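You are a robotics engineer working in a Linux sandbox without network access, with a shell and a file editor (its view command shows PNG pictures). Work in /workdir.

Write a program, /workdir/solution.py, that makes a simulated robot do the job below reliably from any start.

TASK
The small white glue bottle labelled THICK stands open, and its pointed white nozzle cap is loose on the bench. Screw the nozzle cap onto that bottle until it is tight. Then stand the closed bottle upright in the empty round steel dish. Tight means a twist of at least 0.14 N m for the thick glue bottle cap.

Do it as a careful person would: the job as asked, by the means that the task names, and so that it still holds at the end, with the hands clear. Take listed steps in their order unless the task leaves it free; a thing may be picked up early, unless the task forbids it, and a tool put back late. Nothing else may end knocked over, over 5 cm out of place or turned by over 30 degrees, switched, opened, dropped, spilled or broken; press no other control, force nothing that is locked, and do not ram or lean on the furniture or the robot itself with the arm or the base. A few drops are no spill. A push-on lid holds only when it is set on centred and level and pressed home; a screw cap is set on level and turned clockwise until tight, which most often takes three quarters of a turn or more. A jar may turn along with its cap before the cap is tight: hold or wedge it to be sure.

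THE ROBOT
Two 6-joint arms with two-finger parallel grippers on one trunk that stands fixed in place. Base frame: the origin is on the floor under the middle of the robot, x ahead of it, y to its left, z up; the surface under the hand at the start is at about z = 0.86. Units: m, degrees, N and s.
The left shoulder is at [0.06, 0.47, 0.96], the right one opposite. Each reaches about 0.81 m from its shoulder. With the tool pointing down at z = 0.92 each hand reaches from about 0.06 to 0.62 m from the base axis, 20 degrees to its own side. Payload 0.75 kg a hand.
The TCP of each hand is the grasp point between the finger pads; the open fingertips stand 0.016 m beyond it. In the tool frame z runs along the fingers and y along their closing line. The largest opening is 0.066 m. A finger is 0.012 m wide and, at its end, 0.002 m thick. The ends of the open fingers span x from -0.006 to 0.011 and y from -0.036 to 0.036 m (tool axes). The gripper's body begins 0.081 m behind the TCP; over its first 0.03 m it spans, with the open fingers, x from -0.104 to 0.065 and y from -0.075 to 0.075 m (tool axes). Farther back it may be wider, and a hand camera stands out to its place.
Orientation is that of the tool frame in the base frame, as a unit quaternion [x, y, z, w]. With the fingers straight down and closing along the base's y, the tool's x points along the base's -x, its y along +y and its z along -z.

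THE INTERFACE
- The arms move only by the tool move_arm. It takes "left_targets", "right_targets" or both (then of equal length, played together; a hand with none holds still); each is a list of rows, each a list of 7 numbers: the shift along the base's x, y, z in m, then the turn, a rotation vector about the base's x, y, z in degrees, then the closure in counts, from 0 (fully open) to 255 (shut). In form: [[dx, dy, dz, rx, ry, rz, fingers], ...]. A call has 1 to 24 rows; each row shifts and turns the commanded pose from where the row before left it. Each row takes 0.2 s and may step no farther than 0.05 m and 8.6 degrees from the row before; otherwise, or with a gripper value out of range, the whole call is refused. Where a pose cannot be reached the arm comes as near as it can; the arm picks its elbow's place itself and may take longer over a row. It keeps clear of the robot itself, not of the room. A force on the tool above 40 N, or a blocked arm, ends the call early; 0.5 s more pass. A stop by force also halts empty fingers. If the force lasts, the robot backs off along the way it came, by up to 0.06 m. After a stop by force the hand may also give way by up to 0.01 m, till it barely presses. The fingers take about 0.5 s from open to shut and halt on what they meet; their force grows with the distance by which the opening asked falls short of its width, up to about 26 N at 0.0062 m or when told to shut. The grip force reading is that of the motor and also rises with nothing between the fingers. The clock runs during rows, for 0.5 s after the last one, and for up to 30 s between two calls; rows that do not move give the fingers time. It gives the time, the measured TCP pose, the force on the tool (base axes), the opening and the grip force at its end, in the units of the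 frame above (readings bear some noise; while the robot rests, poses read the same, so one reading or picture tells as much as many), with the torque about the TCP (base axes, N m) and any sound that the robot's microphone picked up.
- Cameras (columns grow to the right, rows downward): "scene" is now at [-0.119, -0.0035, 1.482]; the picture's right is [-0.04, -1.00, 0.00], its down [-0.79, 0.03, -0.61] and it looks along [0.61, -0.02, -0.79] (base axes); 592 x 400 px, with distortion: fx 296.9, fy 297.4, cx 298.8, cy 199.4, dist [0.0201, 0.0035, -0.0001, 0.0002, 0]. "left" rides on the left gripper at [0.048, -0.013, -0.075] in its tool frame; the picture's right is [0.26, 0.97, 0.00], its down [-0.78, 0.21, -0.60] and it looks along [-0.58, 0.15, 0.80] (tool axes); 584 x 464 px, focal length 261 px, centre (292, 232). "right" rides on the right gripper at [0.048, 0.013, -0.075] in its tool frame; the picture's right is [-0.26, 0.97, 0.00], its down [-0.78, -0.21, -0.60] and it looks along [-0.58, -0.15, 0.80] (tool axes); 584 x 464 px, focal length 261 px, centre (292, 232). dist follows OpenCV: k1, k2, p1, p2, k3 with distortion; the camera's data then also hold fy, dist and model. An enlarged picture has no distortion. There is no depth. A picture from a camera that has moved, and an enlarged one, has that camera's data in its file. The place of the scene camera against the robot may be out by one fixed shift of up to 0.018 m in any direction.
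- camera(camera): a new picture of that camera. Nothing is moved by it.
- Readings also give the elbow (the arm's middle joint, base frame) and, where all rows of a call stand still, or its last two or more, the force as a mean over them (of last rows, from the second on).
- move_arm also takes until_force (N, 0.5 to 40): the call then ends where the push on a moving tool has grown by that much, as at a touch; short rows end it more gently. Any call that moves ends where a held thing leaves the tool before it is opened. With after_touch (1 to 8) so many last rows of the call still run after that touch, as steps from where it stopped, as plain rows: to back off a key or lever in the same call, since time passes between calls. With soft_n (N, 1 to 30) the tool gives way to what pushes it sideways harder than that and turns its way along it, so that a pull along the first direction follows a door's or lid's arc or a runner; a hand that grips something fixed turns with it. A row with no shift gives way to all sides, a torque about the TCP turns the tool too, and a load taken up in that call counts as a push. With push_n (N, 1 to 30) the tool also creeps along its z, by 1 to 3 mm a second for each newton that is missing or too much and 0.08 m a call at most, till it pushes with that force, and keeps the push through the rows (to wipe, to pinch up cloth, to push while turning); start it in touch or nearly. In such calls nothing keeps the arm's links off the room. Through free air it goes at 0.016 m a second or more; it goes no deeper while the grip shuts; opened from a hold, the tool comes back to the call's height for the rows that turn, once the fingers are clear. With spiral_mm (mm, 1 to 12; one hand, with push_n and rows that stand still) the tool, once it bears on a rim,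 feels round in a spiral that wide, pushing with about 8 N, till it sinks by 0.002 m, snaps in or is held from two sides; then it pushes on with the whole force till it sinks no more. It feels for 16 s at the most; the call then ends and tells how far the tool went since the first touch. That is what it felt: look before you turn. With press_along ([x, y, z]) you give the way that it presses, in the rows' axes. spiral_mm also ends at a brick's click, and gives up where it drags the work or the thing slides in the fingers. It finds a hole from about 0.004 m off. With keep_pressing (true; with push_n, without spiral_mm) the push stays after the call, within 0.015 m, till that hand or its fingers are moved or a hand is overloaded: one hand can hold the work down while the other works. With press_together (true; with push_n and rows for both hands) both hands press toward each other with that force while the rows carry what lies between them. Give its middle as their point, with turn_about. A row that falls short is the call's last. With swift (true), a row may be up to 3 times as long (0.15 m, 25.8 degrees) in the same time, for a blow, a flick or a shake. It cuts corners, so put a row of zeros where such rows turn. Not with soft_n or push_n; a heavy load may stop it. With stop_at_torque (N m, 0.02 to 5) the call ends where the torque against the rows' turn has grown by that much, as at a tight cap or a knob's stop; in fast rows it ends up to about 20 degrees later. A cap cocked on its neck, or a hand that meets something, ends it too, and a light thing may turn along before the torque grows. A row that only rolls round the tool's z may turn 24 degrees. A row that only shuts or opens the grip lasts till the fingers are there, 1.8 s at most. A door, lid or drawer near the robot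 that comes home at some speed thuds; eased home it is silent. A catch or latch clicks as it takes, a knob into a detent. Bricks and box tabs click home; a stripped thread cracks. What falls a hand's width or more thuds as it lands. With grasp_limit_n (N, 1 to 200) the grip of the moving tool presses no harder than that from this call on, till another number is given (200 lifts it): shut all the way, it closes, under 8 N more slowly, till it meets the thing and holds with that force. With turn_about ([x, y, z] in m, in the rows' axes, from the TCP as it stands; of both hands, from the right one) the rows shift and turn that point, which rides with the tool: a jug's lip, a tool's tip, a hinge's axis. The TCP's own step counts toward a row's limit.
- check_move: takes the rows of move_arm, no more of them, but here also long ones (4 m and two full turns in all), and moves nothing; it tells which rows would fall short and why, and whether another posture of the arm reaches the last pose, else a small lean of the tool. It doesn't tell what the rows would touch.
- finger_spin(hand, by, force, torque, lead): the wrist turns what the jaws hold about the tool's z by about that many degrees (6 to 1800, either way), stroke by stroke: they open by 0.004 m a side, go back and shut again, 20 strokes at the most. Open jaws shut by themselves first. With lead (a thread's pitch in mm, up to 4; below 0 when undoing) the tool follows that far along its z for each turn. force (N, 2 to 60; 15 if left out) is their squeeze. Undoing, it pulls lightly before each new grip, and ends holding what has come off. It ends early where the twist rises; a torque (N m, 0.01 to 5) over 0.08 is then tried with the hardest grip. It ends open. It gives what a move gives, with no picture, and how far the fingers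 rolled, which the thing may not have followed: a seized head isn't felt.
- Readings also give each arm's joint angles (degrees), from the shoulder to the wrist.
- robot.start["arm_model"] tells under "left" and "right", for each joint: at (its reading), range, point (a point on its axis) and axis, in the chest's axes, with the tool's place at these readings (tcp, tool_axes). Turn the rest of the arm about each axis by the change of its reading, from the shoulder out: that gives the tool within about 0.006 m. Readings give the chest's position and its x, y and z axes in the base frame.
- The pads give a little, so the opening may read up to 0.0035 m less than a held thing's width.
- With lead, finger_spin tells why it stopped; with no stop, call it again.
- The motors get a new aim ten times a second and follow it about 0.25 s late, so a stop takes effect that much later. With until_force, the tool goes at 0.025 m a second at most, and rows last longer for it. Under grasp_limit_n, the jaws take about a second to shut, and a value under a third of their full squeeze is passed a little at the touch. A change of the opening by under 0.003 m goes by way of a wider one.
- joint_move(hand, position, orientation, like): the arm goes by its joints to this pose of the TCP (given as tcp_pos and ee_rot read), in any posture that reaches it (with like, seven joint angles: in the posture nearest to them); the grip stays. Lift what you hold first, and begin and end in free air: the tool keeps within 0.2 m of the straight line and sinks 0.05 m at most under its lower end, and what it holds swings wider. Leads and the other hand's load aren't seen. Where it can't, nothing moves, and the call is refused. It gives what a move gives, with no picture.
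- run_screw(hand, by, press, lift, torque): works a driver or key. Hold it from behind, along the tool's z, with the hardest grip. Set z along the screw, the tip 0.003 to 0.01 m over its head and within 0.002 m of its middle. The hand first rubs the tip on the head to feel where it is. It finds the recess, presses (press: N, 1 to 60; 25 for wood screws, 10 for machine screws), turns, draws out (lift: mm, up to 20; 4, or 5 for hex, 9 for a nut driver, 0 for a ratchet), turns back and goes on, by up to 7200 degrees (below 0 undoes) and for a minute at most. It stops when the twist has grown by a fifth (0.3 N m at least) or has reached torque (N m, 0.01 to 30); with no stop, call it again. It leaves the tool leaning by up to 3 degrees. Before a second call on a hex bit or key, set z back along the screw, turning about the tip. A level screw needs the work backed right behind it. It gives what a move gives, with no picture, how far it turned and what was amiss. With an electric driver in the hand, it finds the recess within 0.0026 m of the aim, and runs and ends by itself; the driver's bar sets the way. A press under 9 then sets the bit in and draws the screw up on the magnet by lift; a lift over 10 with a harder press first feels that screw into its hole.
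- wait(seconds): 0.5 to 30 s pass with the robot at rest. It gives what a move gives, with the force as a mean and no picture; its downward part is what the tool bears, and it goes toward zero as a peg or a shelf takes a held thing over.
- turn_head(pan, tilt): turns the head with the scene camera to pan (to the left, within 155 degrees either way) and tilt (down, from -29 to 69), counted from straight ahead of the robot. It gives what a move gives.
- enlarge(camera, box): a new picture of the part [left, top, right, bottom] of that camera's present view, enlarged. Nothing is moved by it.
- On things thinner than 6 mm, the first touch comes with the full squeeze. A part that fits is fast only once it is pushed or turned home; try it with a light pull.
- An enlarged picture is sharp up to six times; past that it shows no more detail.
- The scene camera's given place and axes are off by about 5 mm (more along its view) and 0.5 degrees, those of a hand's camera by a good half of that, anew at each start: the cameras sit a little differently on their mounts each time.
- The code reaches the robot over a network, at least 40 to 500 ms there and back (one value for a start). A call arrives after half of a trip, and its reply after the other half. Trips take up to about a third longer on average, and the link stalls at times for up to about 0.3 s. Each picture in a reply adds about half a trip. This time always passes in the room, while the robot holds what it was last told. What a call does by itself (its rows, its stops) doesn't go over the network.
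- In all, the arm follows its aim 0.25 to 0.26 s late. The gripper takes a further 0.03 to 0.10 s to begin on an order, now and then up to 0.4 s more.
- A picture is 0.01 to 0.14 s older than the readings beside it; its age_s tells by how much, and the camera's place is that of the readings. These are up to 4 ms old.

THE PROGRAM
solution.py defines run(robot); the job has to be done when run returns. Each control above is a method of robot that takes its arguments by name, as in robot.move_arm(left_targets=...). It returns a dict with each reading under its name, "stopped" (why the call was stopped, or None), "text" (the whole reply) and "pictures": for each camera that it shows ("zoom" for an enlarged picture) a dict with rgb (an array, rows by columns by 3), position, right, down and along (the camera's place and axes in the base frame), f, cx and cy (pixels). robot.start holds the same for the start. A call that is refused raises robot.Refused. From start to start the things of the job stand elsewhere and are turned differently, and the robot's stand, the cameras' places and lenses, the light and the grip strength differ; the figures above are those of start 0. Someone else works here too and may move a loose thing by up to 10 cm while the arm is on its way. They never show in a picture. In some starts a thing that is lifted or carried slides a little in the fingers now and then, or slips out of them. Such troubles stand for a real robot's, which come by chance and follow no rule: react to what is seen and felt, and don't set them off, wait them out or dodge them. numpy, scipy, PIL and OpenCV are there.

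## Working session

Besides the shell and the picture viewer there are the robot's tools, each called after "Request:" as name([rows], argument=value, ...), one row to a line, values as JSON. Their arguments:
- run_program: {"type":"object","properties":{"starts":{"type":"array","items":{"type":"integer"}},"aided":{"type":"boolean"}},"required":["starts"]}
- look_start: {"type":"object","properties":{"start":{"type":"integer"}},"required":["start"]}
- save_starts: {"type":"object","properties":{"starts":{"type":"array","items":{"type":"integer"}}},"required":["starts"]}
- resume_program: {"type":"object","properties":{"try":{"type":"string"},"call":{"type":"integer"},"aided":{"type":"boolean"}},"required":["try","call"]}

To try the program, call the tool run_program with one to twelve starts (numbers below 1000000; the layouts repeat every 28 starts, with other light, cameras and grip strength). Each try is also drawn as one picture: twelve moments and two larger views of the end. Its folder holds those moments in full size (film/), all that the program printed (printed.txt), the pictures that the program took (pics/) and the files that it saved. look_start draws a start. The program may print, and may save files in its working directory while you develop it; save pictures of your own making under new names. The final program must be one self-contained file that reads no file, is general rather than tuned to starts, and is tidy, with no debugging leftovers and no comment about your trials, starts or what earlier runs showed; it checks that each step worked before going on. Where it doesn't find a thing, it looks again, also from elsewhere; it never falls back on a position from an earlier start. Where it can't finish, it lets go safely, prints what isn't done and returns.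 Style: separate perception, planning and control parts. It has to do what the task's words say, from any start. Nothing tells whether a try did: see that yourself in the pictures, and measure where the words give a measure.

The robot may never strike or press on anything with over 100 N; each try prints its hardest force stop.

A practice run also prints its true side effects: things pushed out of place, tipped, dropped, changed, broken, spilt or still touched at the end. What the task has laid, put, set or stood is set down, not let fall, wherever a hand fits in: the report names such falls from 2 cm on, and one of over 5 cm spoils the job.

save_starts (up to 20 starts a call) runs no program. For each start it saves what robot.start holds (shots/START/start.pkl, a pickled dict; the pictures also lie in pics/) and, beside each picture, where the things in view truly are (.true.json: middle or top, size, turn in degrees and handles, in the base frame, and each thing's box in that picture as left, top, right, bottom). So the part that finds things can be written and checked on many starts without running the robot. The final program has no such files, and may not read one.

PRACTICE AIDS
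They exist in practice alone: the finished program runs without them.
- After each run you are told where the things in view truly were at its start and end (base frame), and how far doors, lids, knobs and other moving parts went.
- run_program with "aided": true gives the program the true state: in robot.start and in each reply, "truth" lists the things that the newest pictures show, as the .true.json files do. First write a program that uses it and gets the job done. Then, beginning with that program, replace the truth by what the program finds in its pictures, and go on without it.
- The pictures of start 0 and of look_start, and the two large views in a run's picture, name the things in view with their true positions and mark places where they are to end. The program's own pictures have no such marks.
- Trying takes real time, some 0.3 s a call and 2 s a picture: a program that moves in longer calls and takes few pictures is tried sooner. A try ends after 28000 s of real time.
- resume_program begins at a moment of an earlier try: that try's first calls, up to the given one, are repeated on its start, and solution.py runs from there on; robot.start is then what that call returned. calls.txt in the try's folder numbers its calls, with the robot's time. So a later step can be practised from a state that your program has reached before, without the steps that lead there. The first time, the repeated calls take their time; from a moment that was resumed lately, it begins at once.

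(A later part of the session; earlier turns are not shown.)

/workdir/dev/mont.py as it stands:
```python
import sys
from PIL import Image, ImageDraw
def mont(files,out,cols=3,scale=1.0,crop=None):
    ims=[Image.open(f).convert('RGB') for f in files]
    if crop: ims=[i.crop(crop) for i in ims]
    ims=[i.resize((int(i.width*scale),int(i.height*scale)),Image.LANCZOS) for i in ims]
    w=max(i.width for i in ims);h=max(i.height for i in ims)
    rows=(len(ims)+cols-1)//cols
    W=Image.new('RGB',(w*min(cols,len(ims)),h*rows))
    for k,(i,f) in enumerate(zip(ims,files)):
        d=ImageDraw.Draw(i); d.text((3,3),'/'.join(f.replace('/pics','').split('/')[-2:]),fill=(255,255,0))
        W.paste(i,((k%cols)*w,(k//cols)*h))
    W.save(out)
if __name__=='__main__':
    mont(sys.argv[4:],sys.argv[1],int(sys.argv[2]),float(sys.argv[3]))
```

Request:
run_program(starts=[3,6,9,11,5,12,44,17], aided=true)

```text
start 3: the program ran to its end; ended at 633 s after 370 calls; force stops 0; side effects: none; picture: runs/036_start3/film.png
truly, at the start (base frame, m): thick glue bottle middle [0.264, -0.068, 0.889], turned -143.0 degrees; screw dish top [0.282, 0.089, 0.862], turned -38.0 degrees; steel screw dish middle [0.282, 0.089, 0.869], turned -38.0 degrees; thick glue bottle cap middle [0.35, -0.13, 0.881], turned -90.0 degrees; green battery middle [0.51, -0.135, 0.887], turned -90.0 degrees; black spare pickup middle [0.54, -0.21, 0.873], turned -90.0 degrees; bass thumbwheel middle [0.661, 0.112, 0.971], turned to 0.0 degrees (shut 0.0, open 360.0); soldering iron middle [0.641, -0.335, 0.904], turned 0.0 degrees; pickup selector switch middle [0.6, 0.316, 0.967], turned to -0.0 degrees (shut -22.0, open 22.0); soldering iron stand middle [0.63, -0.335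, 0.889], turned -90.0 degrees
truly, at the end (base frame, m): thick glue bottle middle [0.282, 0.089, 0.893], turned 174.0 degrees; screw dish top [0.282, 0.089, 0.862], turned -38.0 degrees; pickup screw middle [0.51, 0.492, 0.865], turned -90.0 degrees; pickup screw middle [0.51, 0.522, 0.865], turned -90.0 degrees; guitar bridge middle [0.545, 0.485, 0.869], turned -10.0 degrees; thick glue bottle cap middle [0.282, 0.089, 0.935], turned 109.0 degrees; pickup selector switch middle [0.6, 0.316, 0.967], turned to -0.0 degrees (shut -22.0, open 22.0); felt oil pad middle [0.535, 0.68, 0.877], turned -90.0 degrees; green buffing compound bar middle [0.603, 0.432, 0.871], turned -84.0 degrees; soldering iron cord middle [0.61, -0.475, 0.868]; steel screw dish middle [0.282, 0.089, 0.869], turned -38.0 degrees; soldering iron middle [0.641, -0.335, 0.904], turned 0.0 degrees; old toothbrush middle [0.615, 0.58, 0.871], turned -88.0 degrees; black spare pickup middle [0.54, -0.21, 0.873], turned -90.0 degrees
truly, parts that move: bass thumbwheel turns from 0 (shut) to 360 (open) degrees: 0 at the start, 0 to 0 on the way, 0 at the end; pickup selector switch turns from -22 (shut) to 22 (open) degrees: -0 at the start, -0 to -0 on the way, -0 at the end; tailpiece turns from 0 (shut) to 110 (open) degrees: -0 at the start, -0 to -0 on the way, -0 at the end; top tool chest drawer slides from 0 (shut) to 375 (open) mm: 0 at the start, 0 to 0 on the way, 0 at the end; treble thumbwheel turns from 0 (shut) to 360 (open) degrees: 0 at the start, 0 to 0 on the way, 0 at the end; neck volume knob turns from 0 (shut) to 300 (open) degrees: 0 at the start, 0 to 0 on the way, 0 at the end
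Beginning anew: the cap slipped out of the right hand.
Beginning anew: there is no room to grip the cap this way.
Beginning anew: there is no room to grip the cap this way.
The cap is turned to a twist of 0.23 N m.
Beginning anew: the dish is not where it was.
Done: the bottle is closed tight and stands in the dish.
calls 370 real 1061 s cpu 149

start 6: the program ran to its end; ended at 376 s after 292 calls; force stops 0; side effects: none; picture: runs/036_start6/film.png
truly, at the start (base frame, m): thick glue bottle middle [0.259, 0.024, 0.889], turned -127.0 degrees; screw dish top [0.268, 0.145, 0.862], turned 171.0 degrees; steel screw dish middle [0.268, 0.145, 0.869], turned 171.0 degrees; thick glue bottle cap middle [0.35, -0.13, 0.881], turned -90.0 degrees; green battery middle [0.51, -0.135, 0.887], turned -90.0 degrees; pickup selector switch middle [0.6, 0.316, 0.967], turned to -0.0 degrees (shut -22.0, open 22.0); black spare pickup middle [0.54, -0.21, 0.873], turned -90.0 degrees; bass thumbwheel middle [0.661, 0.112, 0.971], turned to 0.0 degrees (shut 0.0, open 360.0); gold guitar middle [0.7, 0.398, 0.926], turned -90.0 degrees; tailpiece middle [0.7, -0.01, 0.966], turned to -0.0 degrees (shut 0.0, open 110.0); treble thumbwheel middle [0.739, 0.115, 0.971], turned to 0.0 degrees (shut 0.0, open 360.0); neck pickup middle [0.741, 0.225, 0.982], turned -108.0 degrees; soldering iron middle [0.641, -0.335, 0.904], turned 0.0 degrees
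truly, at the end (base frame, m): thick glue bottle middle [0.269, 0.144, 0.893], turned -53.0 degrees; screw dish top [0.268, 0.145, 0.862], turned 171.0 degrees; pickup screw middle [0.51, 0.491, 0.865], turned -90.0 degrees; pickup screw middle [0.51, 0.521, 0.865], turned -90.0 degrees; thick glue bottle cap middle [0.269, 0.144, 0.935], turned -171.0 degrees; guitar bridge middle [0.545, 0.485, 0.869], turned -10.0 degrees; steel screw dish middle [0.268, 0.145, 0.869], turned 171.0 degrees; felt oil pad middle [0.535, 0.68, 0.877], turned -90.0 degrees; pickup selector switch middle [0.6, 0.316, 0.967], turned to -0.0 degrees (shut -22.0, open 22.0); green buffing compound bar middle [0.603, 0.432, 0.871], turned -84.0 degrees; soldering iron cord middle [0.61, -0.475, 0.868]; soldering iron middle [0.641, -0.335, 0.904], turned 0.0 degrees; old toothbrush middle [0.615, 0.58, 0.871], turned -88.0 degrees; black spare pickup middle [0.54, -0.21, 0.873], turned -90.0 degrees
truly, parts that move: pickup selector switch turns from -22 (shut) to 22 (open) degrees: -0 at the start, -0 to -0 on the way, -0 at the end; bass thumbwheel turns from 0 (shut) to 360 (open) degrees: 0 at the start, 0 to 0 on the way, 0 at the end; tailpiece turns from 0 (shut) to 110 (open) degrees: -0 at the start, -0 to -0 on the way, -0 at the end; treble thumbwheel turns from 0 (shut) to 360 (open) degrees: 0 at the start, 0 to 0 on the way, 0 at the end; neck volume knob turns from 0 (shut) to 300 (open) degrees: 0 at the start, 0 to 0 on the way, 0 at the end
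Beginning anew: the closed bottle slipped out of the right hand.
Beginning anew: the closed bottle is not where it was.
The cap is turned to a twist of 0.25 N m.
Done: the bottle is closed tight and stands in the dish.
calls 292 real 624 s cpu 37

start 9: the program ran to its end; ended at 302 s after 213 calls; force stops 0; side effects: none; picture: runs/036_start9/film.png
truly, at the start (base frame, m): thick glue bottle middle [0.295, -0.014, 0.889], turned -12.0 degrees; screw dish top [0.32, 0.217, 0.862], turned 105.0 degrees; steel screw dish middle [0.32, 0.217, 0.869], turned 105.0 degrees; thick glue bottle cap middle [0.4, -0.13, 0.881], turned -90.0 degrees; green battery middle [0.56, -0.135, 0.887], turned -90.0 degrees; pickup selector switch middle [0.65, 0.316, 0.967], turned to -0.0 degrees (shut -22.0, open 22.0); bass thumbwheel middle [0.711, 0.112, 0.971], turned to 0.0 degrees (shut 0.0, open 360.0); black spare pickup middle [0.59, -0.21, 0.873], turned -90.0 degrees
truly, at the end (base frame, m): thick glue bottle middle [0.323, 0.216, 0.893], turned 106.0 degrees; screw dish top [0.321, 0.217, 0.862], turned 104.0 degrees; thick glue bottle cap middle [0.323, 0.216, 0.935], turned -131.0 degrees; steel screw dish middle [0.321, 0.217, 0.869], turned 104.0 degrees; pickup screw middle [0.56, 0.492, 0.865], turned -90.0 degrees; pickup screw middle [0.56, 0.522, 0.865], turned -90.0 degrees; guitar bridge middle [0.595, 0.485, 0.869], turned -10.0 degrees; pickup selector switch middle [0.65, 0.316, 0.967], turned to -0.0 degrees (shut -22.0, open 22.0); felt oil pad middle [0.585, 0.68, 0.877], turned -90.0 degrees; green buffing compound bar middle [0.653, 0.432, 0.871], turned -84.0 degrees; soldering iron cord middle [0.66, -0.475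, 0.868]; soldering iron middle [0.691, -0.335, 0.904], turned 0.0 degrees; old toothbrush middle [0.665, 0.58, 0.871], turned -88.0 degrees; black spare pickup middle [0.59, -0.21, 0.873], turned -90.0 degrees
truly, parts that move: pickup selector switch turns from -22 (shut) to 22 (open) degrees: -0 at the start, -0 to -0 on the way, -0 at the end; bass thumbwheel turns from 0 (shut) to 360 (open) degrees: 0 at the start, 0 to 0 on the way, 0 at the end; tailpiece turns from 0 (shut) to 110 (open) degrees: -0 at the start, -0 to -0 on the way, -0 at the end; treble thumbwheel turns from 0 (shut) to 360 (open) degrees: 0 at the start, 0 to 0 on the way, 0 at the end; neck volume knob turns from 0 (shut) to 300 (open) degrees: 0 at the start, 0 to 0 on the way, 0 at the end
The cap is turned to a twist of 0.33 N m.
Beginning anew: a pose is out of the right hand's reach.
Done: the bottle is closed tight and stands in the dish.
calls 213 real 491 s cpu 21

start 11: the program ran to its end; ended at 338 s after 88 calls; force stops 0; side effects: thick glue/cap tipped; picture: runs/036_start11/film.png
truly, at the start (base frame, m): thick glue bottle middle [0.405, -0.127, 0.889], turned -73.0 degrees; screw dish top [0.267, 0.115, 0.862], turned 100.0 degrees; thick glue bottle cap middle [0.35, -0.18, 0.881], turned -90.0 degrees; steel screw dish middle [0.267, 0.115, 0.869], turned 100.0 degrees; green battery middle [0.51, -0.185, 0.887], turned -90.0 degrees; black spare pickup middle [0.54, -0.26, 0.873], turned -90.0 degrees; soldering iron middle [0.641, -0.385, 0.904], turned 0.0 degrees; soldering iron stand middle [0.63, -0.385, 0.889], turned -90.0 degrees; black test probe middle [0.665, -0.308, 0.868], turned 180.0 degrees; red test probe middle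 [0.671, -0.286, 0.868], turned 180.0 degrees; pickup selector switch middle [0.6, 0.266, 0.967], turned to -0.0 degrees (shut -22.0, open 22.0); tailpiece middle [0.7, -0.06, 0.966], turned to -0.0 degrees (shut 0.0, open 110.0); bass thumbwheel middle [0.661, 0.062, 0.971], turned to 0.0 degrees (shut 0.0, open 360.0); soldering iron cord middle [0.61, -0.525, 0.868]
truly, at the end (base frame, m): thick glue bottle middle [0.405, -0.127, 0.889], turned -73.0 degrees; screw dish top [0.267, 0.115, 0.862], turned 100.0 degrees; pickup screw middle [0.51, 0.471, 0.865], turned -90.0 degrees; pickup screw middle [0.51, 0.441, 0.865], turned -90.0 degrees; guitar bridge middle [0.545, 0.435, 0.869], turned -10.0 degrees; felt oil pad middle [0.535, 0.63, 0.877], turned -90.0 degrees; steel screw dish middle [0.267, 0.115, 0.869], turned 100.0 degrees; green buffing compound bar middle [0.603, 0.382, 0.871], turned -84.0 degrees; black spare pickup middle [0.54, -0.26, 0.873], turned -90.0 degrees; soldering iron middle [0.641, -0.385, 0.904], turned 0.0 degrees; thick glue bottle cap middle [0.375, -0.115, 0.869], turned -5.0 degrees; soldering iron cord middle [0.61, -0.525, 0.868]; pickup selector switch middle [0.6, 0.266, 0.967], turned to -0.0 degrees (shut -22.0, open 22.0); old toothbrush middle [0.615, 0.53, 0.871], turned -88.0 degrees; green battery middle [0.51, -0.185, 0.887], turned -90.0 degrees; soldering iron stand middle [0.63, -0.385, 0.889], turned -90.0 degrees
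truly, parts that move: pickup selector switch turns from -22 (shut) to 22 (open) degrees: -0 at the start, -0 to -0 on the way, -0 at the end; tailpiece turns from 0 (shut) to 110 (open) degrees: -0 at the start, -0 to -0 on the way, -0 at the end; bass thumbwheel turns from 0 (shut) to 360 (open) degrees: 0 at the start, 0 to 0 on the way, 0 at the end
Beginning anew: the cap slipped out of the right hand.
Beginning anew: no hand can move the cap.
Beginning anew: no hand can move the cap.
Beginning anew: no hand can move the cap.
Beginning anew: no hand can move the cap.
Beginning anew: no hand can move the cap.
Beginning anew: no hand can move the cap.
Beginning anew: no hand can move the cap.
Beginning anew: no hand can move the cap.
Beginning anew: no hand can move the cap.
Beginning anew: no hand can move the cap.
Beginning anew: no hand can move the cap.
Beginning anew: no hand can move the cap.
Beginning anew: no hand can move the cap.
Beginning anew: no hand can move the cap.
Beginning anew: no hand can move the cap.
Beginning anew: no hand can move the cap.
Beginning anew: no hand can move the cap.
Beginning anew: no hand can move the cap.
Beginning anew: no hand can move the cap.
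Not done: the cap is not tight and the bottle is not in the dish.
calls 88 real 774 s cpu 301

start 5: the program ran to its end; ended at 531 s after 85 calls; force stops 0; side effects: thick glue tipped; thick glue was dropped, not set down; picture: runs/036_start5/film.png
truly, at the start (base frame, m): thick glue bottle middle [0.455, -0.139, 0.889], turned 171.0 degrees; screw dish top [0.367, 0.144, 0.862], turned 60.0 degrees; thick glue bottle cap middle [0.35, -0.13, 0.881], turned -90.0 degrees; steel screw dish middle [0.367, 0.144, 0.869], turned 60.0 degrees; green battery middle [0.51, -0.135, 0.887], turned -90.0 degrees; black spare pickup middle [0.54, -0.21, 0.873], turned -90.0 degrees; soldering iron middle [0.641, -0.335, 0.904], turned 0.0 degrees; bass thumbwheel middle [0.661, 0.112, 0.971], turned to 0.0 degrees (shut 0.0, open 360.0); soldering iron stand middle [0.63, -0.335, 0.889], turned -90.0 degrees; pickup selector switch middle [0.6, 0.316, 0.967], turned to -0.0 degrees (shut -22.0, open 22.0); black test probe middle [0.665, -0.258, 0.868], turned 180.0 degrees; red test probe middle [0.671, -0.236, 0.868], turned 180.0 degrees; tailpiece middle [0.7, -0.01, 0.966], turned to -0.0 degrees (shut 0.0, open 110.0)
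truly, at the end (base frame, m): thick glue bottle middle [0.444, -0.217, 0.875], turned 85.0 degrees; screw dish top [0.367, 0.144, 0.862], turned 60.0 degrees; pickup screw middle [0.51, 0.492, 0.865], turned -90.0 degrees; pickup screw middle [0.51, 0.522, 0.865], turned -90.0 degrees; guitar bridge middle [0.545, 0.485, 0.869], turned -10.0 degrees; steel screw dish middle [0.367, 0.144, 0.869], turned 60.0 degrees; thick glue bottle cap middle [0.35, -0.13, 0.881], turned -90.0 degrees; felt oil pad middle [0.535, 0.68, 0.877], turned -90.0 degrees; pickup selector switch middle [0.6, 0.316, 0.967], turned to -0.0 degrees (shut -22.0, open 22.0); green buffing compound bar middle [0.603, 0.432, 0.871], turned -84.0 degrees; soldering iron cord middle [0.61, -0.475, 0.868]; soldering iron middle [0.641, -0.335, 0.904], turned 0.0 degrees; old toothbrush middle [0.615, 0.58, 0.871], turned -88.0 degrees; black spare pickup middle [0.54, -0.21, 0.873], turned -90.0 degrees
truly, parts that move: bass thumbwheel turns from 0 (shut) to 360 (open) degrees: 0 at the start, 0 to 0 on the way, 0 at the end; pickup selector switch turns from -22 (shut) to 22 (open) degrees: -0 at the start, -0 to -0 on the way, -0 at the end; tailpiece turns from 0 (shut) to 110 (open) degrees: -0 at the start, -0 to -0 on the way, -0 at the end
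Beginning anew: the bottle slipped out of the right hand.
Beginning anew: no hand can move the bottle.
Beginning anew: no hand can move the bottle.
Beginning anew: no hand can move the bottle.
Beginning anew: no hand can move the bottle.
Beginning anew: no hand can move the bottle.
Beginning anew: no hand can move the bottle.
Beginning anew: no hand can move the bottle.
Beginning anew: no hand can move the bottle.
Beginning anew: no hand can move the bottle.
Beginning anew: no hand can move the bottle.
Beginning anew: no hand can move the bottle.
Beginning anew: no hand can move the bottle.
Beginning anew: no hand can move the bottle.
Beginning anew: no hand can move the bottle.
Beginning anew: no hand can move the bottle.
Beginning anew: no hand can move the bottle.
Beginning anew: no hand can move the bottle.
Beginning anew: no hand can move the bottle.
Beginning anew: no hand can move the bottle.
Not done: the cap is not tight and the bottle is not in the dish.
calls 85 real 1112 s cpu 492

start 12: the program ran to its end; ended at 452 s after 89 calls; force stops 0; side effects: thick glue tipped; thick glue was dropped, not set down; picture: runs/036_start12/film.png
truly, at the start (base frame, m): thick glue bottle middle [0.517, -0.003, 0.889], turned 86.0 degrees; screw dish top [0.439, 0.199, 0.862], turned -120.0 degrees; steel screw dish middle [0.439, 0.199, 0.869], turned -120.0 degrees; thick glue bottle cap middle [0.45, -0.08, 0.881], turned -90.0 degrees; green battery middle [0.61, -0.085, 0.887], turned -90.0 degrees; black spare pickup middle [0.64, -0.16, 0.873], turned -90.0 degrees
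truly, at the end (base frame, m): thick glue bottle middle [0.534, -0.102, 0.875], turned 99.0 degrees; screw dish top [0.439, 0.199, 0.862], turned -120.0 degrees; pickup screw middle [0.61, 0.542, 0.865], turned -90.0 degrees; steel screw dish middle [0.439, 0.199, 0.869], turned -120.0 degrees; pickup screw middle [0.61, 0.572, 0.865], turned -90.0 degrees; guitar bridge middle [0.645, 0.535, 0.869], turned -10.0 degrees; pickup selector switch middle [0.7, 0.366, 0.967], turned to -0.0 degrees (shut -22.0, open 22.0); green buffing compound bar middle [0.703, 0.482, 0.871], turned -84.0 degrees; felt oil pad middle [0.635, 0.73, 0.877], turned -90.0 degrees; soldering iron cord middle [0.71, -0.425, 0.868]; spare volume pot middle [0.664, -0.675, 0.873], turned -90.0 degrees; old toothbrush middle [0.715, 0.63, 0.871], turned -88.0 degrees; thick glue bottle cap middle [0.45, -0.08, 0.881], turned -90.0 degrees
truly, parts that move: pickup selector switch turns from -22 (shut) to 22 (open) degrees: -0 at the start, -0 to -0 on the way, -0 at the end; tailpiece turns from 0 (shut) to 110 (open) degrees: -0 at the start, -0 to -0 on the way, -0 at the end; bass thumbwheel turns from 0 (shut) to 360 (open) degrees: 0 at the start, 0 to 0 on the way, 0 at the end; treble thumbwheel turns from 0 (shut) to 360 (open) degrees: 0 at the start, 0 to 0 on the way, 0 at the end
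Beginning anew: the bottle slipped out of the right hand.
Beginning anew: no hand can move the bottle.
Beginning anew: no hand can move the bottle.
Beginning anew: no hand can move the bottle.
Beginning anew: no hand can move the bottle.
Beginning anew: no hand can move the bottle.
Beginning anew: no hand can move the bottle.
Beginning anew: no hand can move the bottle.
Beginning anew: no hand can move the bottle.
Beginning anew: no hand can move the bottle.
Beginning anew: no hand can move the bottle.
Beginning anew: no hand can move the bottle.
Beginning anew: no hand can move the bottle.
Beginning anew: no hand can move the bottle.
Beginning anew: no hand can move the bottle.
Beginning anew: no hand can move the bottle.
Beginning anew: no hand can move the bottle.
Beginning anew: no hand can move the bottle.
Beginning anew: no hand can move the bottle.
Beginning anew: no hand can move the bottle.
Not done: the cap is not tight and the bottle is not in the dish.
calls 89 real 993 s cpu 400

start 44: the program ran to its end; ended at 562 s after 339 calls; force stops 0; side effects: none; picture: runs/036_start44/film.png
truly, at the start (base frame, m): thick glue bottle middle [0.401, -0.075, 0.889], turned -176.0 degrees; screw dish top [0.315, 0.068, 0.862], turned -175.0 degrees; steel screw dish middle [0.315, 0.068, 0.869], turned -175.0 degrees; thick glue bottle cap middle [0.35, -0.13, 0.881], turned -90.0 degrees; green battery middle [0.51, -0.135, 0.887], turned -90.0 degrees; black spare pickup middle [0.54, -0.21, 0.873], turned -90.0 degrees; soldering iron middle [0.641, -0.335, 0.904], turned 0.0 degrees; bass thumbwheel middle [0.661, 0.112, 0.971], turned to 0.0 degrees (shut 0.0, open 360.0); pickup selector switch middle [0.6, 0.316, 0.967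], turned to -0.0 degrees (shut -22.0, open 22.0); soldering iron stand middle [0.63, -0.335, 0.889], turned -90.0 degrees; black test probe middle [0.665, -0.258, 0.868], turned 180.0 degrees; red test probe middle [0.671, -0.236, 0.868], turned 180.0 degrees; tailpiece middle [0.7, -0.01, 0.966], turned to -0.0 degrees (shut 0.0, open 110.0)
truly, at the end (base frame, m): thick glue bottle middle [0.308, 0.063, 0.893], turned 127.0 degrees; screw dish top [0.308, 0.063, 0.862], turned -175.0 degrees; pickup screw middle [0.51, 0.491, 0.865], turned -90.0 degrees; pickup screw middle [0.51, 0.521, 0.865], turned -90.0 degrees; guitar bridge middle [0.545, 0.485, 0.869], turned -10.0 degrees; felt oil pad middle [0.535, 0.68, 0.877], turned -90.0 degrees; soldering iron cord middle [0.61, -0.475, 0.868]; pickup selector switch middle [0.6, 0.316, 0.967], turned to -0.0 degrees (shut -22.0, open 22.0); green buffing compound bar middle [0.603, 0.432, 0.871], turned -84.0 degrees; soldering iron middle [0.641, -0.335, 0.904], turned 0.0 degrees; thick glue bottle cap middle [0.308, 0.063, 0.935], turned 39.0 degrees; black spare pickup middle [0.54, -0.21, 0.873], turned -90.0 degrees; old toothbrush middle [0.615, 0.58, 0.871], turned -88.0 degrees; soldering iron stand middle [0.63, -0.335, 0.889], turned -90.0 degrees
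truly, parts that move: bass thumbwheel turns from 0 (shut) to 360 (open) degrees: 0 at the start, 0 to 0 on the way, 0 at the end; pickup selector switch turns from -22 (shut) to 22 (open) degrees: -0 at the start, -0 to -0 on the way, -0 at the end; tailpiece turns from 0 (shut) to 110 (open) degrees: -0 at the start, -0 to -0 on the way, -0 at the end; treble thumbwheel turns from 0 (shut) to 360 (open) degrees: 0 at the start, 0 to 0 on the way, 0 at the end; neck volume knob turns from 0 (shut) to 300 (open) degrees: 0 at the start, 0 to 0 on the way, 0 at the end; top tool chest drawer slides from 0 (shut) to 375 (open) mm: 0 at the start, 0 to 0 on the way, 0 at the end
The cap is turned to a twist of 0.35 N m.
Beginning anew: the closed bottle slipped out of the left hand.
Beginning anew: the right camera does not show the closed bottle where it should be.
Beginning anew: the right camera does not show the closed bottle where it should be.
Beginning anew: the dish is not where it was.
Done: the bottle is closed tight and stands in the dish.
calls 339 real 891 s cpu 121

start 17: the program ran to its end; ended at 442 s after 318 calls; force stops 0; side effects: none; picture: runs/036_start17/film.png
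truly, at the start (base frame, m): thick glue bottle middle [0.443, -0.035, 0.889], turned 110.0 degrees; screw dish top [0.449, 0.189, 0.862], turned -118.0 degrees; steel screw dish middle [0.449, 0.189, 0.869], turned -118.0 degrees; thick glue bottle cap middle [0.45, -0.13, 0.881], turned -90.0 degrees; green battery middle [0.61, -0.135, 0.887], turned -90.0 degrees; black spare pickup middle [0.64, -0.21, 0.873], turned -90.0 degrees
truly, at the end (base frame, m): thick glue bottle middle [0.448, 0.188, 0.893], turned 113.0 degrees; screw dish top [0.449, 0.188, 0.862], turned -118.0 degrees; thick glue bottle cap middle [0.448, 0.188, 0.935], turned 156.0 degrees; pickup screw middle [0.61, 0.492, 0.865], turned -90.0 degrees; pickup screw middle [0.61, 0.522, 0.865], turned -90.0 degrees; steel screw dish middle [0.449, 0.188, 0.869], turned -118.0 degrees; guitar bridge middle [0.645, 0.485, 0.869], turned -10.0 degrees; pickup selector switch middle [0.7, 0.316, 0.967], turned to -0.0 degrees (shut -22.0, open 22.0); felt oil pad middle [0.635, 0.68, 0.877], turned -90.0 degrees; green buffing compound bar middle [0.703, 0.432, 0.871], turned -84.0 degrees; soldering iron cord middle [0.71, -0.475, 0.868]; soldering iron middle [0.741, -0.335, 0.904], turned 0.0 degrees; old toothbrush middle [0.715, 0.58, 0.871], turned -88.0 degrees
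truly, parts that move: pickup selector switch turns from -22 (shut) to 22 (open) degrees: -0 at the start, -0 to -0 on the way, -0 at the end; bass thumbwheel turns from 0 (shut) to 360 (open) degrees: 0 at the start, 0 to 0 on the way, 0 at the end; tailpiece turns from 0 (shut) to 110 (open) degrees: -0 at the start, -0 to -0 on the way, -0 at the end; treble thumbwheel turns from 0 (shut) to 360 (open) degrees: 0 at the start, 0 to 0 on the way, 0 at the end; neck volume knob turns from 0 (shut) to 300 (open) degrees: 0 at the start, 0 to 0 on the way, 0 at the end
Beginning anew: the closed bottle slipped out of the right hand.
The cap is turned to a twist of 0.35 N m.
Done: the bottle is closed tight and stands in the dish.
calls 318 real 715 s cpu 56
```

```bash
cd /workdir && for s in 3 6 9 44 17; do echo "== $s"; awk '/DROP/{f=1} f' runs/036_start$s/log.txt | grep -v "home_in\|travel.*miss\|shut \|sight mark\|_grip_cap\|_stroke\|twisting\|roll\|fit body" | sed 's/truetilt/tt/; s/span //; s/share [0-9.]* //' | tr -s ' ' | cut -c1-150 | head -38; done
```

```text
== 3
DROP cap foot [298.62 -91.44 945.72]
[32 t61.1] --- survey
[35 t] _best_find dish up=True dish 0.94 [267.35 99.85] [0. 0. 1.] err [-14.65 10.85 0.75] tt 0
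[35 t] _best_find bottle up=True bottle 0.71 [251.84 -59.34] [0. 0. 1.] err [-12.16 8.66 -0.25] tt 0
[35 t] _best_find cap up=True None
[35 t] _best_find cap up=False cap 0.69 [ 328.51 -120.45] [ 0.53 -0.85 0. ] err [-11.15 6.19 1.88] tt 104
[35 t] transfer right slant 40 ease 0.34 goal [ 0.32 -0.16 0.86] [0. 0. 1.]
[39 t] _best_find cap up=False cap 0.69 [ 327.27 -120.25] [ 0.56 -0.83 0. ] err [-12.19 6.51 1.88] tt 104
[40 t] fit cap 0.015 q 0.33 shift [-1.47 0.02 -0.4 ] dtilt 4.0 err [-12.67 6.19 1.05] tt 104
[41 t] fit cap 0.05 q 0.81 shift [-0.66 0.7 0.78] dtilt 12.8 err [-11.1 7.51 1.62] tt 104
[41 t] pick FAIL there is no room to grip the cap this way
[45 t112.1] --- survey
[48 t] _best_find dish up=True dish 0.94 [267.35 99.85] [0. 0. 1.] err [-14.65 10.85 0.75] tt 0
[48 t] _best_find bottle up=True bottle 0.69 [251.48 -59.47] [0. 0. 1.] err [-12.52 8.53 -0.25] tt 0
[48 t] _best_find cap up=True None
[48 t] _best_find cap up=False cap 0.69 [ 328.51 -120.45] [ 0.53 -0.85 0. ] err [-11.15 6.19 1.88] tt 104
[48 t] transfer right slant 40 ease 0.34 goal [ 0.32 -0.16 0.86] [0. 0. 1.]
[52 t] _best_find cap up=False cap 0.69 [ 328.39 -120.25] [ 0.56 -0.83 0. ] err [-11.07 6.51 1.88] tt 104
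[53 t] fit cap 0.015 q 0.31 shift [-2.12 0.02 0.04] dtilt 3.7 err [-13.26 6.23 1.52] tt 104
[54 t] fit cap 0.05 q 0.63 shift [ -4.77 5.65 -10.5 ] dtilt 7.5 err [-15.3 12.29 -8.93] tt 104
[54 t] pick FAIL there is no room to grip the cap this way
[58 t162.3] --- survey
[61 t] _best_find dish up=True dish 0.94 [267.35 99.85] [0. 0. 1.] err [-14.65 10.85 0.75] tt 0
[61 t] _best_find bottle up=True bottle 0.69 [251.48 -59.47] [0. 0. 1.] err [-12.52 8.53 -0.25] tt 0
[61 t] _best_find cap up=True None
[61 t] _best_find cap up=False cap 0.69 [ 328.51 -120.45] [ 0.56 -0.83 0. ] err [-10.96 6.31 1.88] tt 104
[61 t] transfer right slant 0 ease 0.98 goal [ 0.32 -0.13 0.87] [-0.87 -0.5 0. ]
[65 t] _best_find cap up=False cap 0.70 [ 327.62 -120.25] [ 0.56 -0.83 0. ] err [-11.85 6.51 1.88] tt 104
[66 t] fit cap 0.015 q 0.75 shift [-0.67 1.46 4.65] dtilt 13.3 err [-11.15 8.3 5.25] tt 104
[68 t] fit cap 0.015 q 0.95 shift [-0.53 -0.43 -3.98] dtilt 3.5 err [-11.78 7.9 0.9 ] tt 104
[70 t] fit cap 0.015 q 0.93 shift [-0.29 -0.08 -0.24] dtilt 0.0 err [-12.07 7.82 0.65] tt 104
[73 t207.2] pick cap slant 0 ease 0.98 w 16.5 foot [9.75 0.14 7.92]
[78 t] fit cap 0.008 q 0.77 shift [ 0.43 0.46 -0.76] dtilt 0.8 err [-11.24 8.05 0.12] tt 89
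[78 t] sight_load foot [10.5 -0.17 8.54] axis [-1. 0.01 -0.01] w 16.5
[86 t228.5] lower [-0.08 0.99 0.43] <n-0.7,0.6,0.6 n-0.4,0.8,0.5 n-0.3,1.0,0.4 n-0.1,1.0,0.4> tilt 91.2 F [3.0, 6.2, 19.3]
[92 t245.9] --- survey
[95 t] _best_find dish up=True dish 0.94 [267.35 99.85] [0. 0. 1.] err [-14.65 10.85 0.75] tt 0
[95 t] _best_find bottle up=True bottle 0.69 [251.48 -58.65] [0. 0. 1.] err [-12.52 9.35 -0.25] tt 0
== 6
DROP closed_r foot [365.59 66. 908.8 ]
[56 t84.3] --- survey
[59 t] _best_find dish up=True dish 0.93 [270.75 140.13] [0. 0. 1.] err [ 2.75 -4.87 0.75] tt 0
[59 t] _best_find bottle up=True closed bottle 0.71 [365.35 59.16] [0. 0. 1.] err [ 7.35 -4.84 0. ] tt 0
[59 t] transfer left slant 45 ease 0.97 goal [ 0.34 -0.04 0.86] [0. 0. 1.]
[64 t] _best_find closed bottle up=True None
[65 t] fit closed bottle 0.05 q 0.81 shift [-7.46 7.6 8.52] dtilt 2.7 err [0.56 2.43 8.53] tt 0
[67 t] fit closed bottle 0.015 q 0.70 shift [0.77 0.43 0.12] dtilt 0.1 err [ 0.75 -0.52 0.14] tt 0
[69 t] fit closed bottle 0.015 q 0.71 shift [ 1.24 0.33 -0.93] dtilt 3.0 err [ 2.54 -2.36 -0.75] tt 0
[69 t] sight FAIL the closed bottle is not where it was
[69 t] pick FAIL the closed bottle is not where it was
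[73 t115.8] --- survey
[76 t] _best_find dish up=True dish 0.93 [268.73 143.01] [0. 0. 1.] err [ 0.73 -1.99 0.75] tt 0
[76 t] _best_find bottle up=True closed bottle 0.73 [361.24 61.48] [0. 0. 1.] err [ 3.24 -2.52 0. ] tt 0
[76 t] transfer left slant 60 ease 0.98 goal [ 0.34 -0.04 0.86] [0. 0. 1.]
[79 t] _best_find closed bottle up=True closed bottle 0.74 [360.92 61.49] [0. 0. 1.] err [ 2.92 -2.51 0. ] tt 0
[80 t] fit closed bottle 0.015 q 0.87 shift [2.93 1.25 0.5 ] dtilt 0.9 err [ 6.03 -1.07 0.5 ] tt 0
[82 t] fit closed bottle 0.015 q 0.82 shift [-0.33 0.38 0.4 ] dtilt 0.6 err [ 4.85 -1.75 1.8 ] tt 0
[84 t] fit closed bottle 0.015 q 0.80 shift [-0.41 1.22 0.31] dtilt 0.1 err [ 3.53 -0.88 2.68] tt 0
[92 t141.0] pick bottle slant 60 ease 0.98 w 29.9 foot [21.53 -0.39 33.05]
[96 t] fit closed bottle 0.008 q 0.76 shift [-0.89 1.21 0.34] dtilt 0.5 err [ 0.47 -1.17 3.53] tt 1
[96 t] sight_load foot [21.93 -0.32 32.98] axis [-0.5 0. -0.87] w 29.8
[109 t160.0] lower [ 0.26 -0.01 -2.37] <n0.8,-0.5,0.7 n1.0,-0.7,0.1 n0.9,-0.2,-1.2 n0.3,-0.0,-2.4> tilt 0.2 F [7.4, -14.9, 11.0]
[114 t172.6] --- survey
[117 t] _best_find dish up=True dish 0.93 [270.33 143.31] [0. 0. 1.] err [ 2.33 -1.69 0.75] tt 0
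[117 t] _best_find bottle up=True closed bottle 0.67 [339.43 -42.32] [0. 0. 1.] err [ 2.43 -4.32 0. ] tt 0
[122 t] _best_find closed bottle up=True closed bottle 0.69 [340.15 -42.35] [0. 0. 1.] err [ 3.15 -4.35 0. ] tt 0
[123 t] fit closed bottle 0.015 q 0.96 shift [-3.51 1.32 3.05] dtilt 0.6 err [-0.94 -2.9 3.05] tt 0
[125 t] fit closed bottle 0.015 q 0.90 shift [-0.63 -0.44 -1.07] dtilt 0.3 err [-2.19 -4.38 2.12] tt 0
[127 t] fit closed bottle 0.015 q 0.95 shift [0.5 0.2 0.01] dtilt 0.2 err [-1.63 -4.24 3.04] tt 0
[131 t194.6] pick bottle slant 90 ease 0.96 w 16.5 foot [ 1.66 -0.3 67.94]
[135 t] fit closed bottle 0.008 q 0.91 shift [ 1. -0.69 0.84] dtilt 0.2 err [-1.55 -4.52 2.87] tt 35
[135 t] sight_load foot [ 2.64 -0.35 67.88] axis [ 0.01 0. -1. ] w 16.5
[164 t] fit closed bottle 0.01 q 0.88 shift [ 0.31 -2.57 -7.04] dtilt 1.0 err [-1.36 -3.73 2.08] tt 35
[172 t] fit closed bottle 0.01 q 0.81 shift [-0.23 -1.03 0.19] dtilt 0.5 err [-0.67 -4.65 3.32] tt 35
[226 t] fit closed bottle 0.01 q 0.93 shift [ -0.82 -3.16 -10.56] dtilt 1.9 err [-0.37 -4.51 1.47] tt 35
[230 t] fit closed bottle 0.01 q 0.89 shift [-0.08 0.55 0.05] dtilt 0.2 err [-0.46 -3.92 2.55] tt 35
[239 t] fit closed bottle 0.008 q 0.96 shift [-1.02 -0.12 -0.05] dtilt 0.9 err [-1.01 -5.18 2.16] tt 1
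== 9
== 44
DROP closed_dish foot [306.37 80.7 920.89]
[197 t260.6] --- survey
[200 t] _best_find dish up=True dish 0.74 [313.1 67.46] [0. 0. 1.] err [-1.9 -0.54 0.75] tt 0
[200 t] _best_find bottle up=True None
[200 t] _best_find bottle up=False closed bottle 0.53 [336.14 37.12] [ 0.56 -0.83 0. ] err [ 6.19 -0.62 -7.55] tt 80
[200 t] transfer right slant 140 ease 0.65 goal [0.31 0.07 0.86] [0. 0. 1.]
[205 t] _best_find closed bottle up=False closed bottle 0.55 [336.42 36.21] [ 0.56 -0.83 0. ] err [ 6.47 -1.53 -7.55] tt 80
[206 t] fit closed bottle 0.015 q 0.34 shift [ 3.69 -10.57 9.98] dtilt 2.9 err [ 10.11 -11.06 1.66] tt 80
[207 t] fit closed bottle 0.05 q 0.40 shift [-1.93 -5.31 2.05] dtilt 5.4 err [ 5.45 -5.22 -6.09] tt 80
[207 t] sight FAIL the right camera does not show the closed bottle where it should be
[207 t] pick FAIL the right camera does not show the closed bottle where it should be
[211 t305.4] --- survey
[214 t] _best_find dish up=True dish 0.74 [313.1 67.46] [0. 0. 1.] err [-1.9 -0.54 0.75] tt 0
[214 t] _best_find bottle up=True None
[214 t] _best_find bottle up=False closed bottle 0.53 [336.14 37.12] [ 0.56 -0.83 0. ] err [ 6.19 -0.62 -7.55] tt 80
[214 t] transfer right slant 140 ease 0.65 goal [0.31 0.07 0.86] [0. 0. 1.]
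[219 t] _best_find closed bottle up=False closed bottle 0.55 [336.42 36.21] [ 0.56 -0.83 0. ] err [ 6.47 -1.53 -7.55] tt 80
[220 t] fit closed bottle 0.015 q 0.31 shift [ 4.27 -10.28 11.86] dtilt 3.2 err [ 10.58 -10.84 3.44] tt 80
[221 t] fit closed bottle 0.05 q 0.41 shift [-2.18 -3.53 3.64] dtilt 4.5 err [ 4.73 -3.72 -2.96] tt 80
[221 t] sight FAIL the right camera does not show the closed bottle where it should be
[221 t] pick FAIL the right camera does not show the closed bottle where it should be
[225 t347.6] --- survey
[228 t] _best_find dish up=True dish 0.73 [313.1 66.62] [0. 0. 1.] err [-1.9 -1.38 0.75] tt 0
[228 t] _best_find bottle up=True None
[228 t] _best_find bottle up=False closed bottle 0.53 [336.14 37.12] [ 0.56 -0.83 0. ] err [ 6.19 -0.62 -7.55] tt 80
[228 t] transfer right slant 140 ease 0.65 goal [0.31 0.07 0.86] [0. 0. 1.]
[233 t] _best_find closed bottle up=False closed bottle 0.55 [336.42 36.21] [ 0.56 -0.83 0. ] err [ 6.47 -1.53 -7.55] tt 80
[234 t] fit closed bottle 0.015 q 0.33 shift [ 3.17 -8.01 10.17] dtilt 1.9 err [ 9.48 -8.56 2.12] tt 80
[235 t] fit closed bottle 0.05 q 0.89 shift [-4.48 -2.66 11.39] dtilt 14.0 err [ 3.95 -2.34 0.8 ] tt 80
[238 t] fit closed bottle 0.015 q 0.88 shift [-1.08 0.36 -1.16] dtilt 0.2 err [ 2.89 -1.96 -0.31] tt 80
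[240 t] fit closed bottle 0.015 q 0.86 shift [-0.18 0.22 0.34] dtilt 0.1 err [ 2.72 -1.73 0.05] tt 80
[248 t396.8] pick bottle slant 140 ease 0.65 w 29.2 foot [-25.27 -1.02 23.39]
[252 t] fit closed bottle 0.008 q 0.96 shift [ 0.95 -1.3 0.74] dtilt 1.5 err [1.85 0.76 0.94] tt 1
[252 t] sight_load foot [-24.77 -0.65 23.41] axis [ 0.78 0.02 -0.63] w 29.2
[253 t] _best_find dish up=True None
[254 t] fit dish 0.015 q 0.53 shift [0.68 1.24 0.19] dtilt 6.5 err [0.03 2.33 1.02] tt 0
[255 t] fit dish 0.05 q 0.64 shift [0.54 1.42 0.55] dtilt 6.9 err [0.02 2.53 1.39] tt 0
[255 t] sight FAIL the dish is not where it was
== 17
DROP closed_r foot [434.8 54.21 906.96]
[97 t142.4] --- survey
[100 t] _best_find dish up=True dish 0.91 [444.95 195.27] [0. 0. 1.] err [-4.05 6.27 0.75] tt 0
[100 t] _best_find bottle up=True None
[100 t] _best_find bottle up=False closed bottle 0.63 [360.68 -17.04] [ 0.31 -0.95 0. ] err [-4.26 2.18 0.45] tt 91
[100 t] transfer right slant 135 ease 0.97 goal [ 0.39 -0.06 0.86] [0. 0. 1.]
[104 t] _best_find closed bottle up=False closed bottle 0.62 [361.54 -17.06] [ 0.31 -0.95 0. ] err [-3.41 2.16 0.45] tt 91
[105 t] fit closed bottle 0.015 q 0.69 shift [ 6.82 -1.69 2.42] dtilt 1.1 err [2.52 0.47 3.17] tt 91
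[106 t] fit closed bottle 0.05 q 0.78 shift [ 6.98 -1.98 2.76] dtilt 0.5 err [2.72 0.19 3.35] tt 91
[108 t] fit closed bottle 0.015 q 0.70 shift [-1.23 0.5 -2.47] dtilt 0.5 err [1.46 0.68 1.02] tt 91
[109 t] fit closed bottle 0.05 q 0.79 shift [-1.15 -0.39 -2.11] dtilt 0.0 err [ 1.57 -0.2 1.26] tt 91
[111 t] fit closed bottle 0.015 q 0.72 shift [ 0.05 0.28 -0.04] dtilt 0.2 err [1.66 0.1 1.26] tt 91
[115 t186.2] pick bottle slant 135 ease 0.97 w 29.7 foot [-18.75 0.84 26.85]
[120 t] fit closed bottle 0.008 q 0.73 shift [-1.31 1.15 0.19] dtilt 1.1 err [-0.15 2.32 3.09] tt 1
[120 t] sight_load foot [-17.58 -0.4 27.38] axis [ 0.72 0.01 -0.7 ] w 29.2
[128 t204.1] lower [1.07 1.02 2.97] <n0.4,0.0,2.9 n1.0,0.7,3.0 n1.0,0.9,2.9 n1.1,1.0,3.0> tilt 1.3 F [11.9, 5.2, 11.1]
[133 t215.9] --- survey
[136 t] _best_find dish up=True dish 0.91 [444.58 195.36] [0. 0. 1.] err [-4.42 6.36 0.75] tt 0
[136 t] _best_find bottle up=True closed bottle 0.64 [384.91 -57.52] [0. 0. 1.] err [-1.09 2.48 0. ] tt 0
[141 t] _best_find closed bottle up=True closed bottle 0.60 [383.96 -57.3 ] [0. 0. 1.] err [-2.04 2.7 0. ] tt 0
[142 t] fit closed bottle 0.015 q 0.74 shift [-2.02 -0.01 1.09] dtilt 0.5 err [-2.98 2.5 1.09] tt 0
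[144 t] fit closed bottle 0.015 q 0.84 shift [-0.44 0.31 -1.44] dtilt 0.7 err [-2.94 2.43 -1.88] tt 0
[146 t] fit closed bottle 0.015 q 0.75 shift [ 0.55 -0.09 1.25] dtilt 0.1 err [-3.01 1.98 0.75] tt 0
[150 t242.0] pick bottle slant 90 ease 0.80 w 16.5 foot [ 2.6 0.25 66.72]
[154 t] fit closed bottle 0.008 q 0.84 shift [ 0.9 -0.12 0.67] dtilt 0.9 err [-1.28 1.94 -0.14] tt 39
[154 t] sight_load foot [ 3.71 0.18 66.66] axis [-0. -0.01 -1. ] w 16.5
[182 t] fit closed bottle 0.01 q 0.78 shift [-0.55 -0.88 -6. ] dtilt 0.5 err [-1.04 1.35 0.6 ] tt 39
[185 t] fit closed bottle 0.01 q 0.81 shift [-0.24 0.64 -0.66] dtilt 0.2 err [-1.31 1.96 0.91] tt 39
[242 t] fit closed bottle 0.01 q 0.81 shift [ -0.44 0.59 -13.09] dtilt 0.6 err [ 0.1 0.77 -1.52] tt 39
[251 t] fit closed bottle 0.01 q 0.85 shift [-0.15 -0.22 0.44] dtilt 0.2 err [-0.1 1.57 -1.08] tt 39
[261 t] fit closed bottle 0.008 q 0.89 shift [-0.05 -0.08 -0. ] dtilt 0.1 err [-2.98 2.39 -1.42] tt 0
[261 t] sight_load foot [ 2.33 -0.38 67.7 ] axis [-0. 0. -1.] w 16.4
[270 t371.5] lower [ 0.36 1.02 -1.32] <n-0.6,0.2,-1.1 n-0.2,0.7,-1.1 n0.0,1.0,-1.2 n0.4,1.0,-1.3> tilt 1.0 F [9.3, 13.6, 15.1]
[275 t388.0] --- survey
[278 t] _best_find dish up=True dish 0.91 [444.42 194.97] [0. 0. 1.] err [-4.58 5.97 0.75] tt 0
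[278 t] _best_find bottle up=True closed bottle 0.66 [386.3 -58.25] [0. 0. 1.] err [-2.7 1.75 0. ] tt 0
[278 t] transfer left slant 60 ease 1.00 goal [0.44 0.19 0.86] [0. 0. 1.]
[281 t] _best_find closed bottle up=True closed bottle 0.66 [385.78 -57.56] [0. 0. 1.] err [-3.22 2.44 0. ] tt 0
```

```bash
cd /workdir && ls runs/036_start11/pics | tail -4; python3 dev/mont.py /tmp/m.png 3 0.9 $(for s in 11 5 12; do ls runs/036_start$s/pics/*.png | tail -3 | head -1; done; for s in 11 5 12; do ls runs/036_start$s/pics/*.png | tail -3 | head -2 | tail -1; done)
```

```text
112_zoom.json
112_zoom.png
113_zoom.json
113_zoom.png
```

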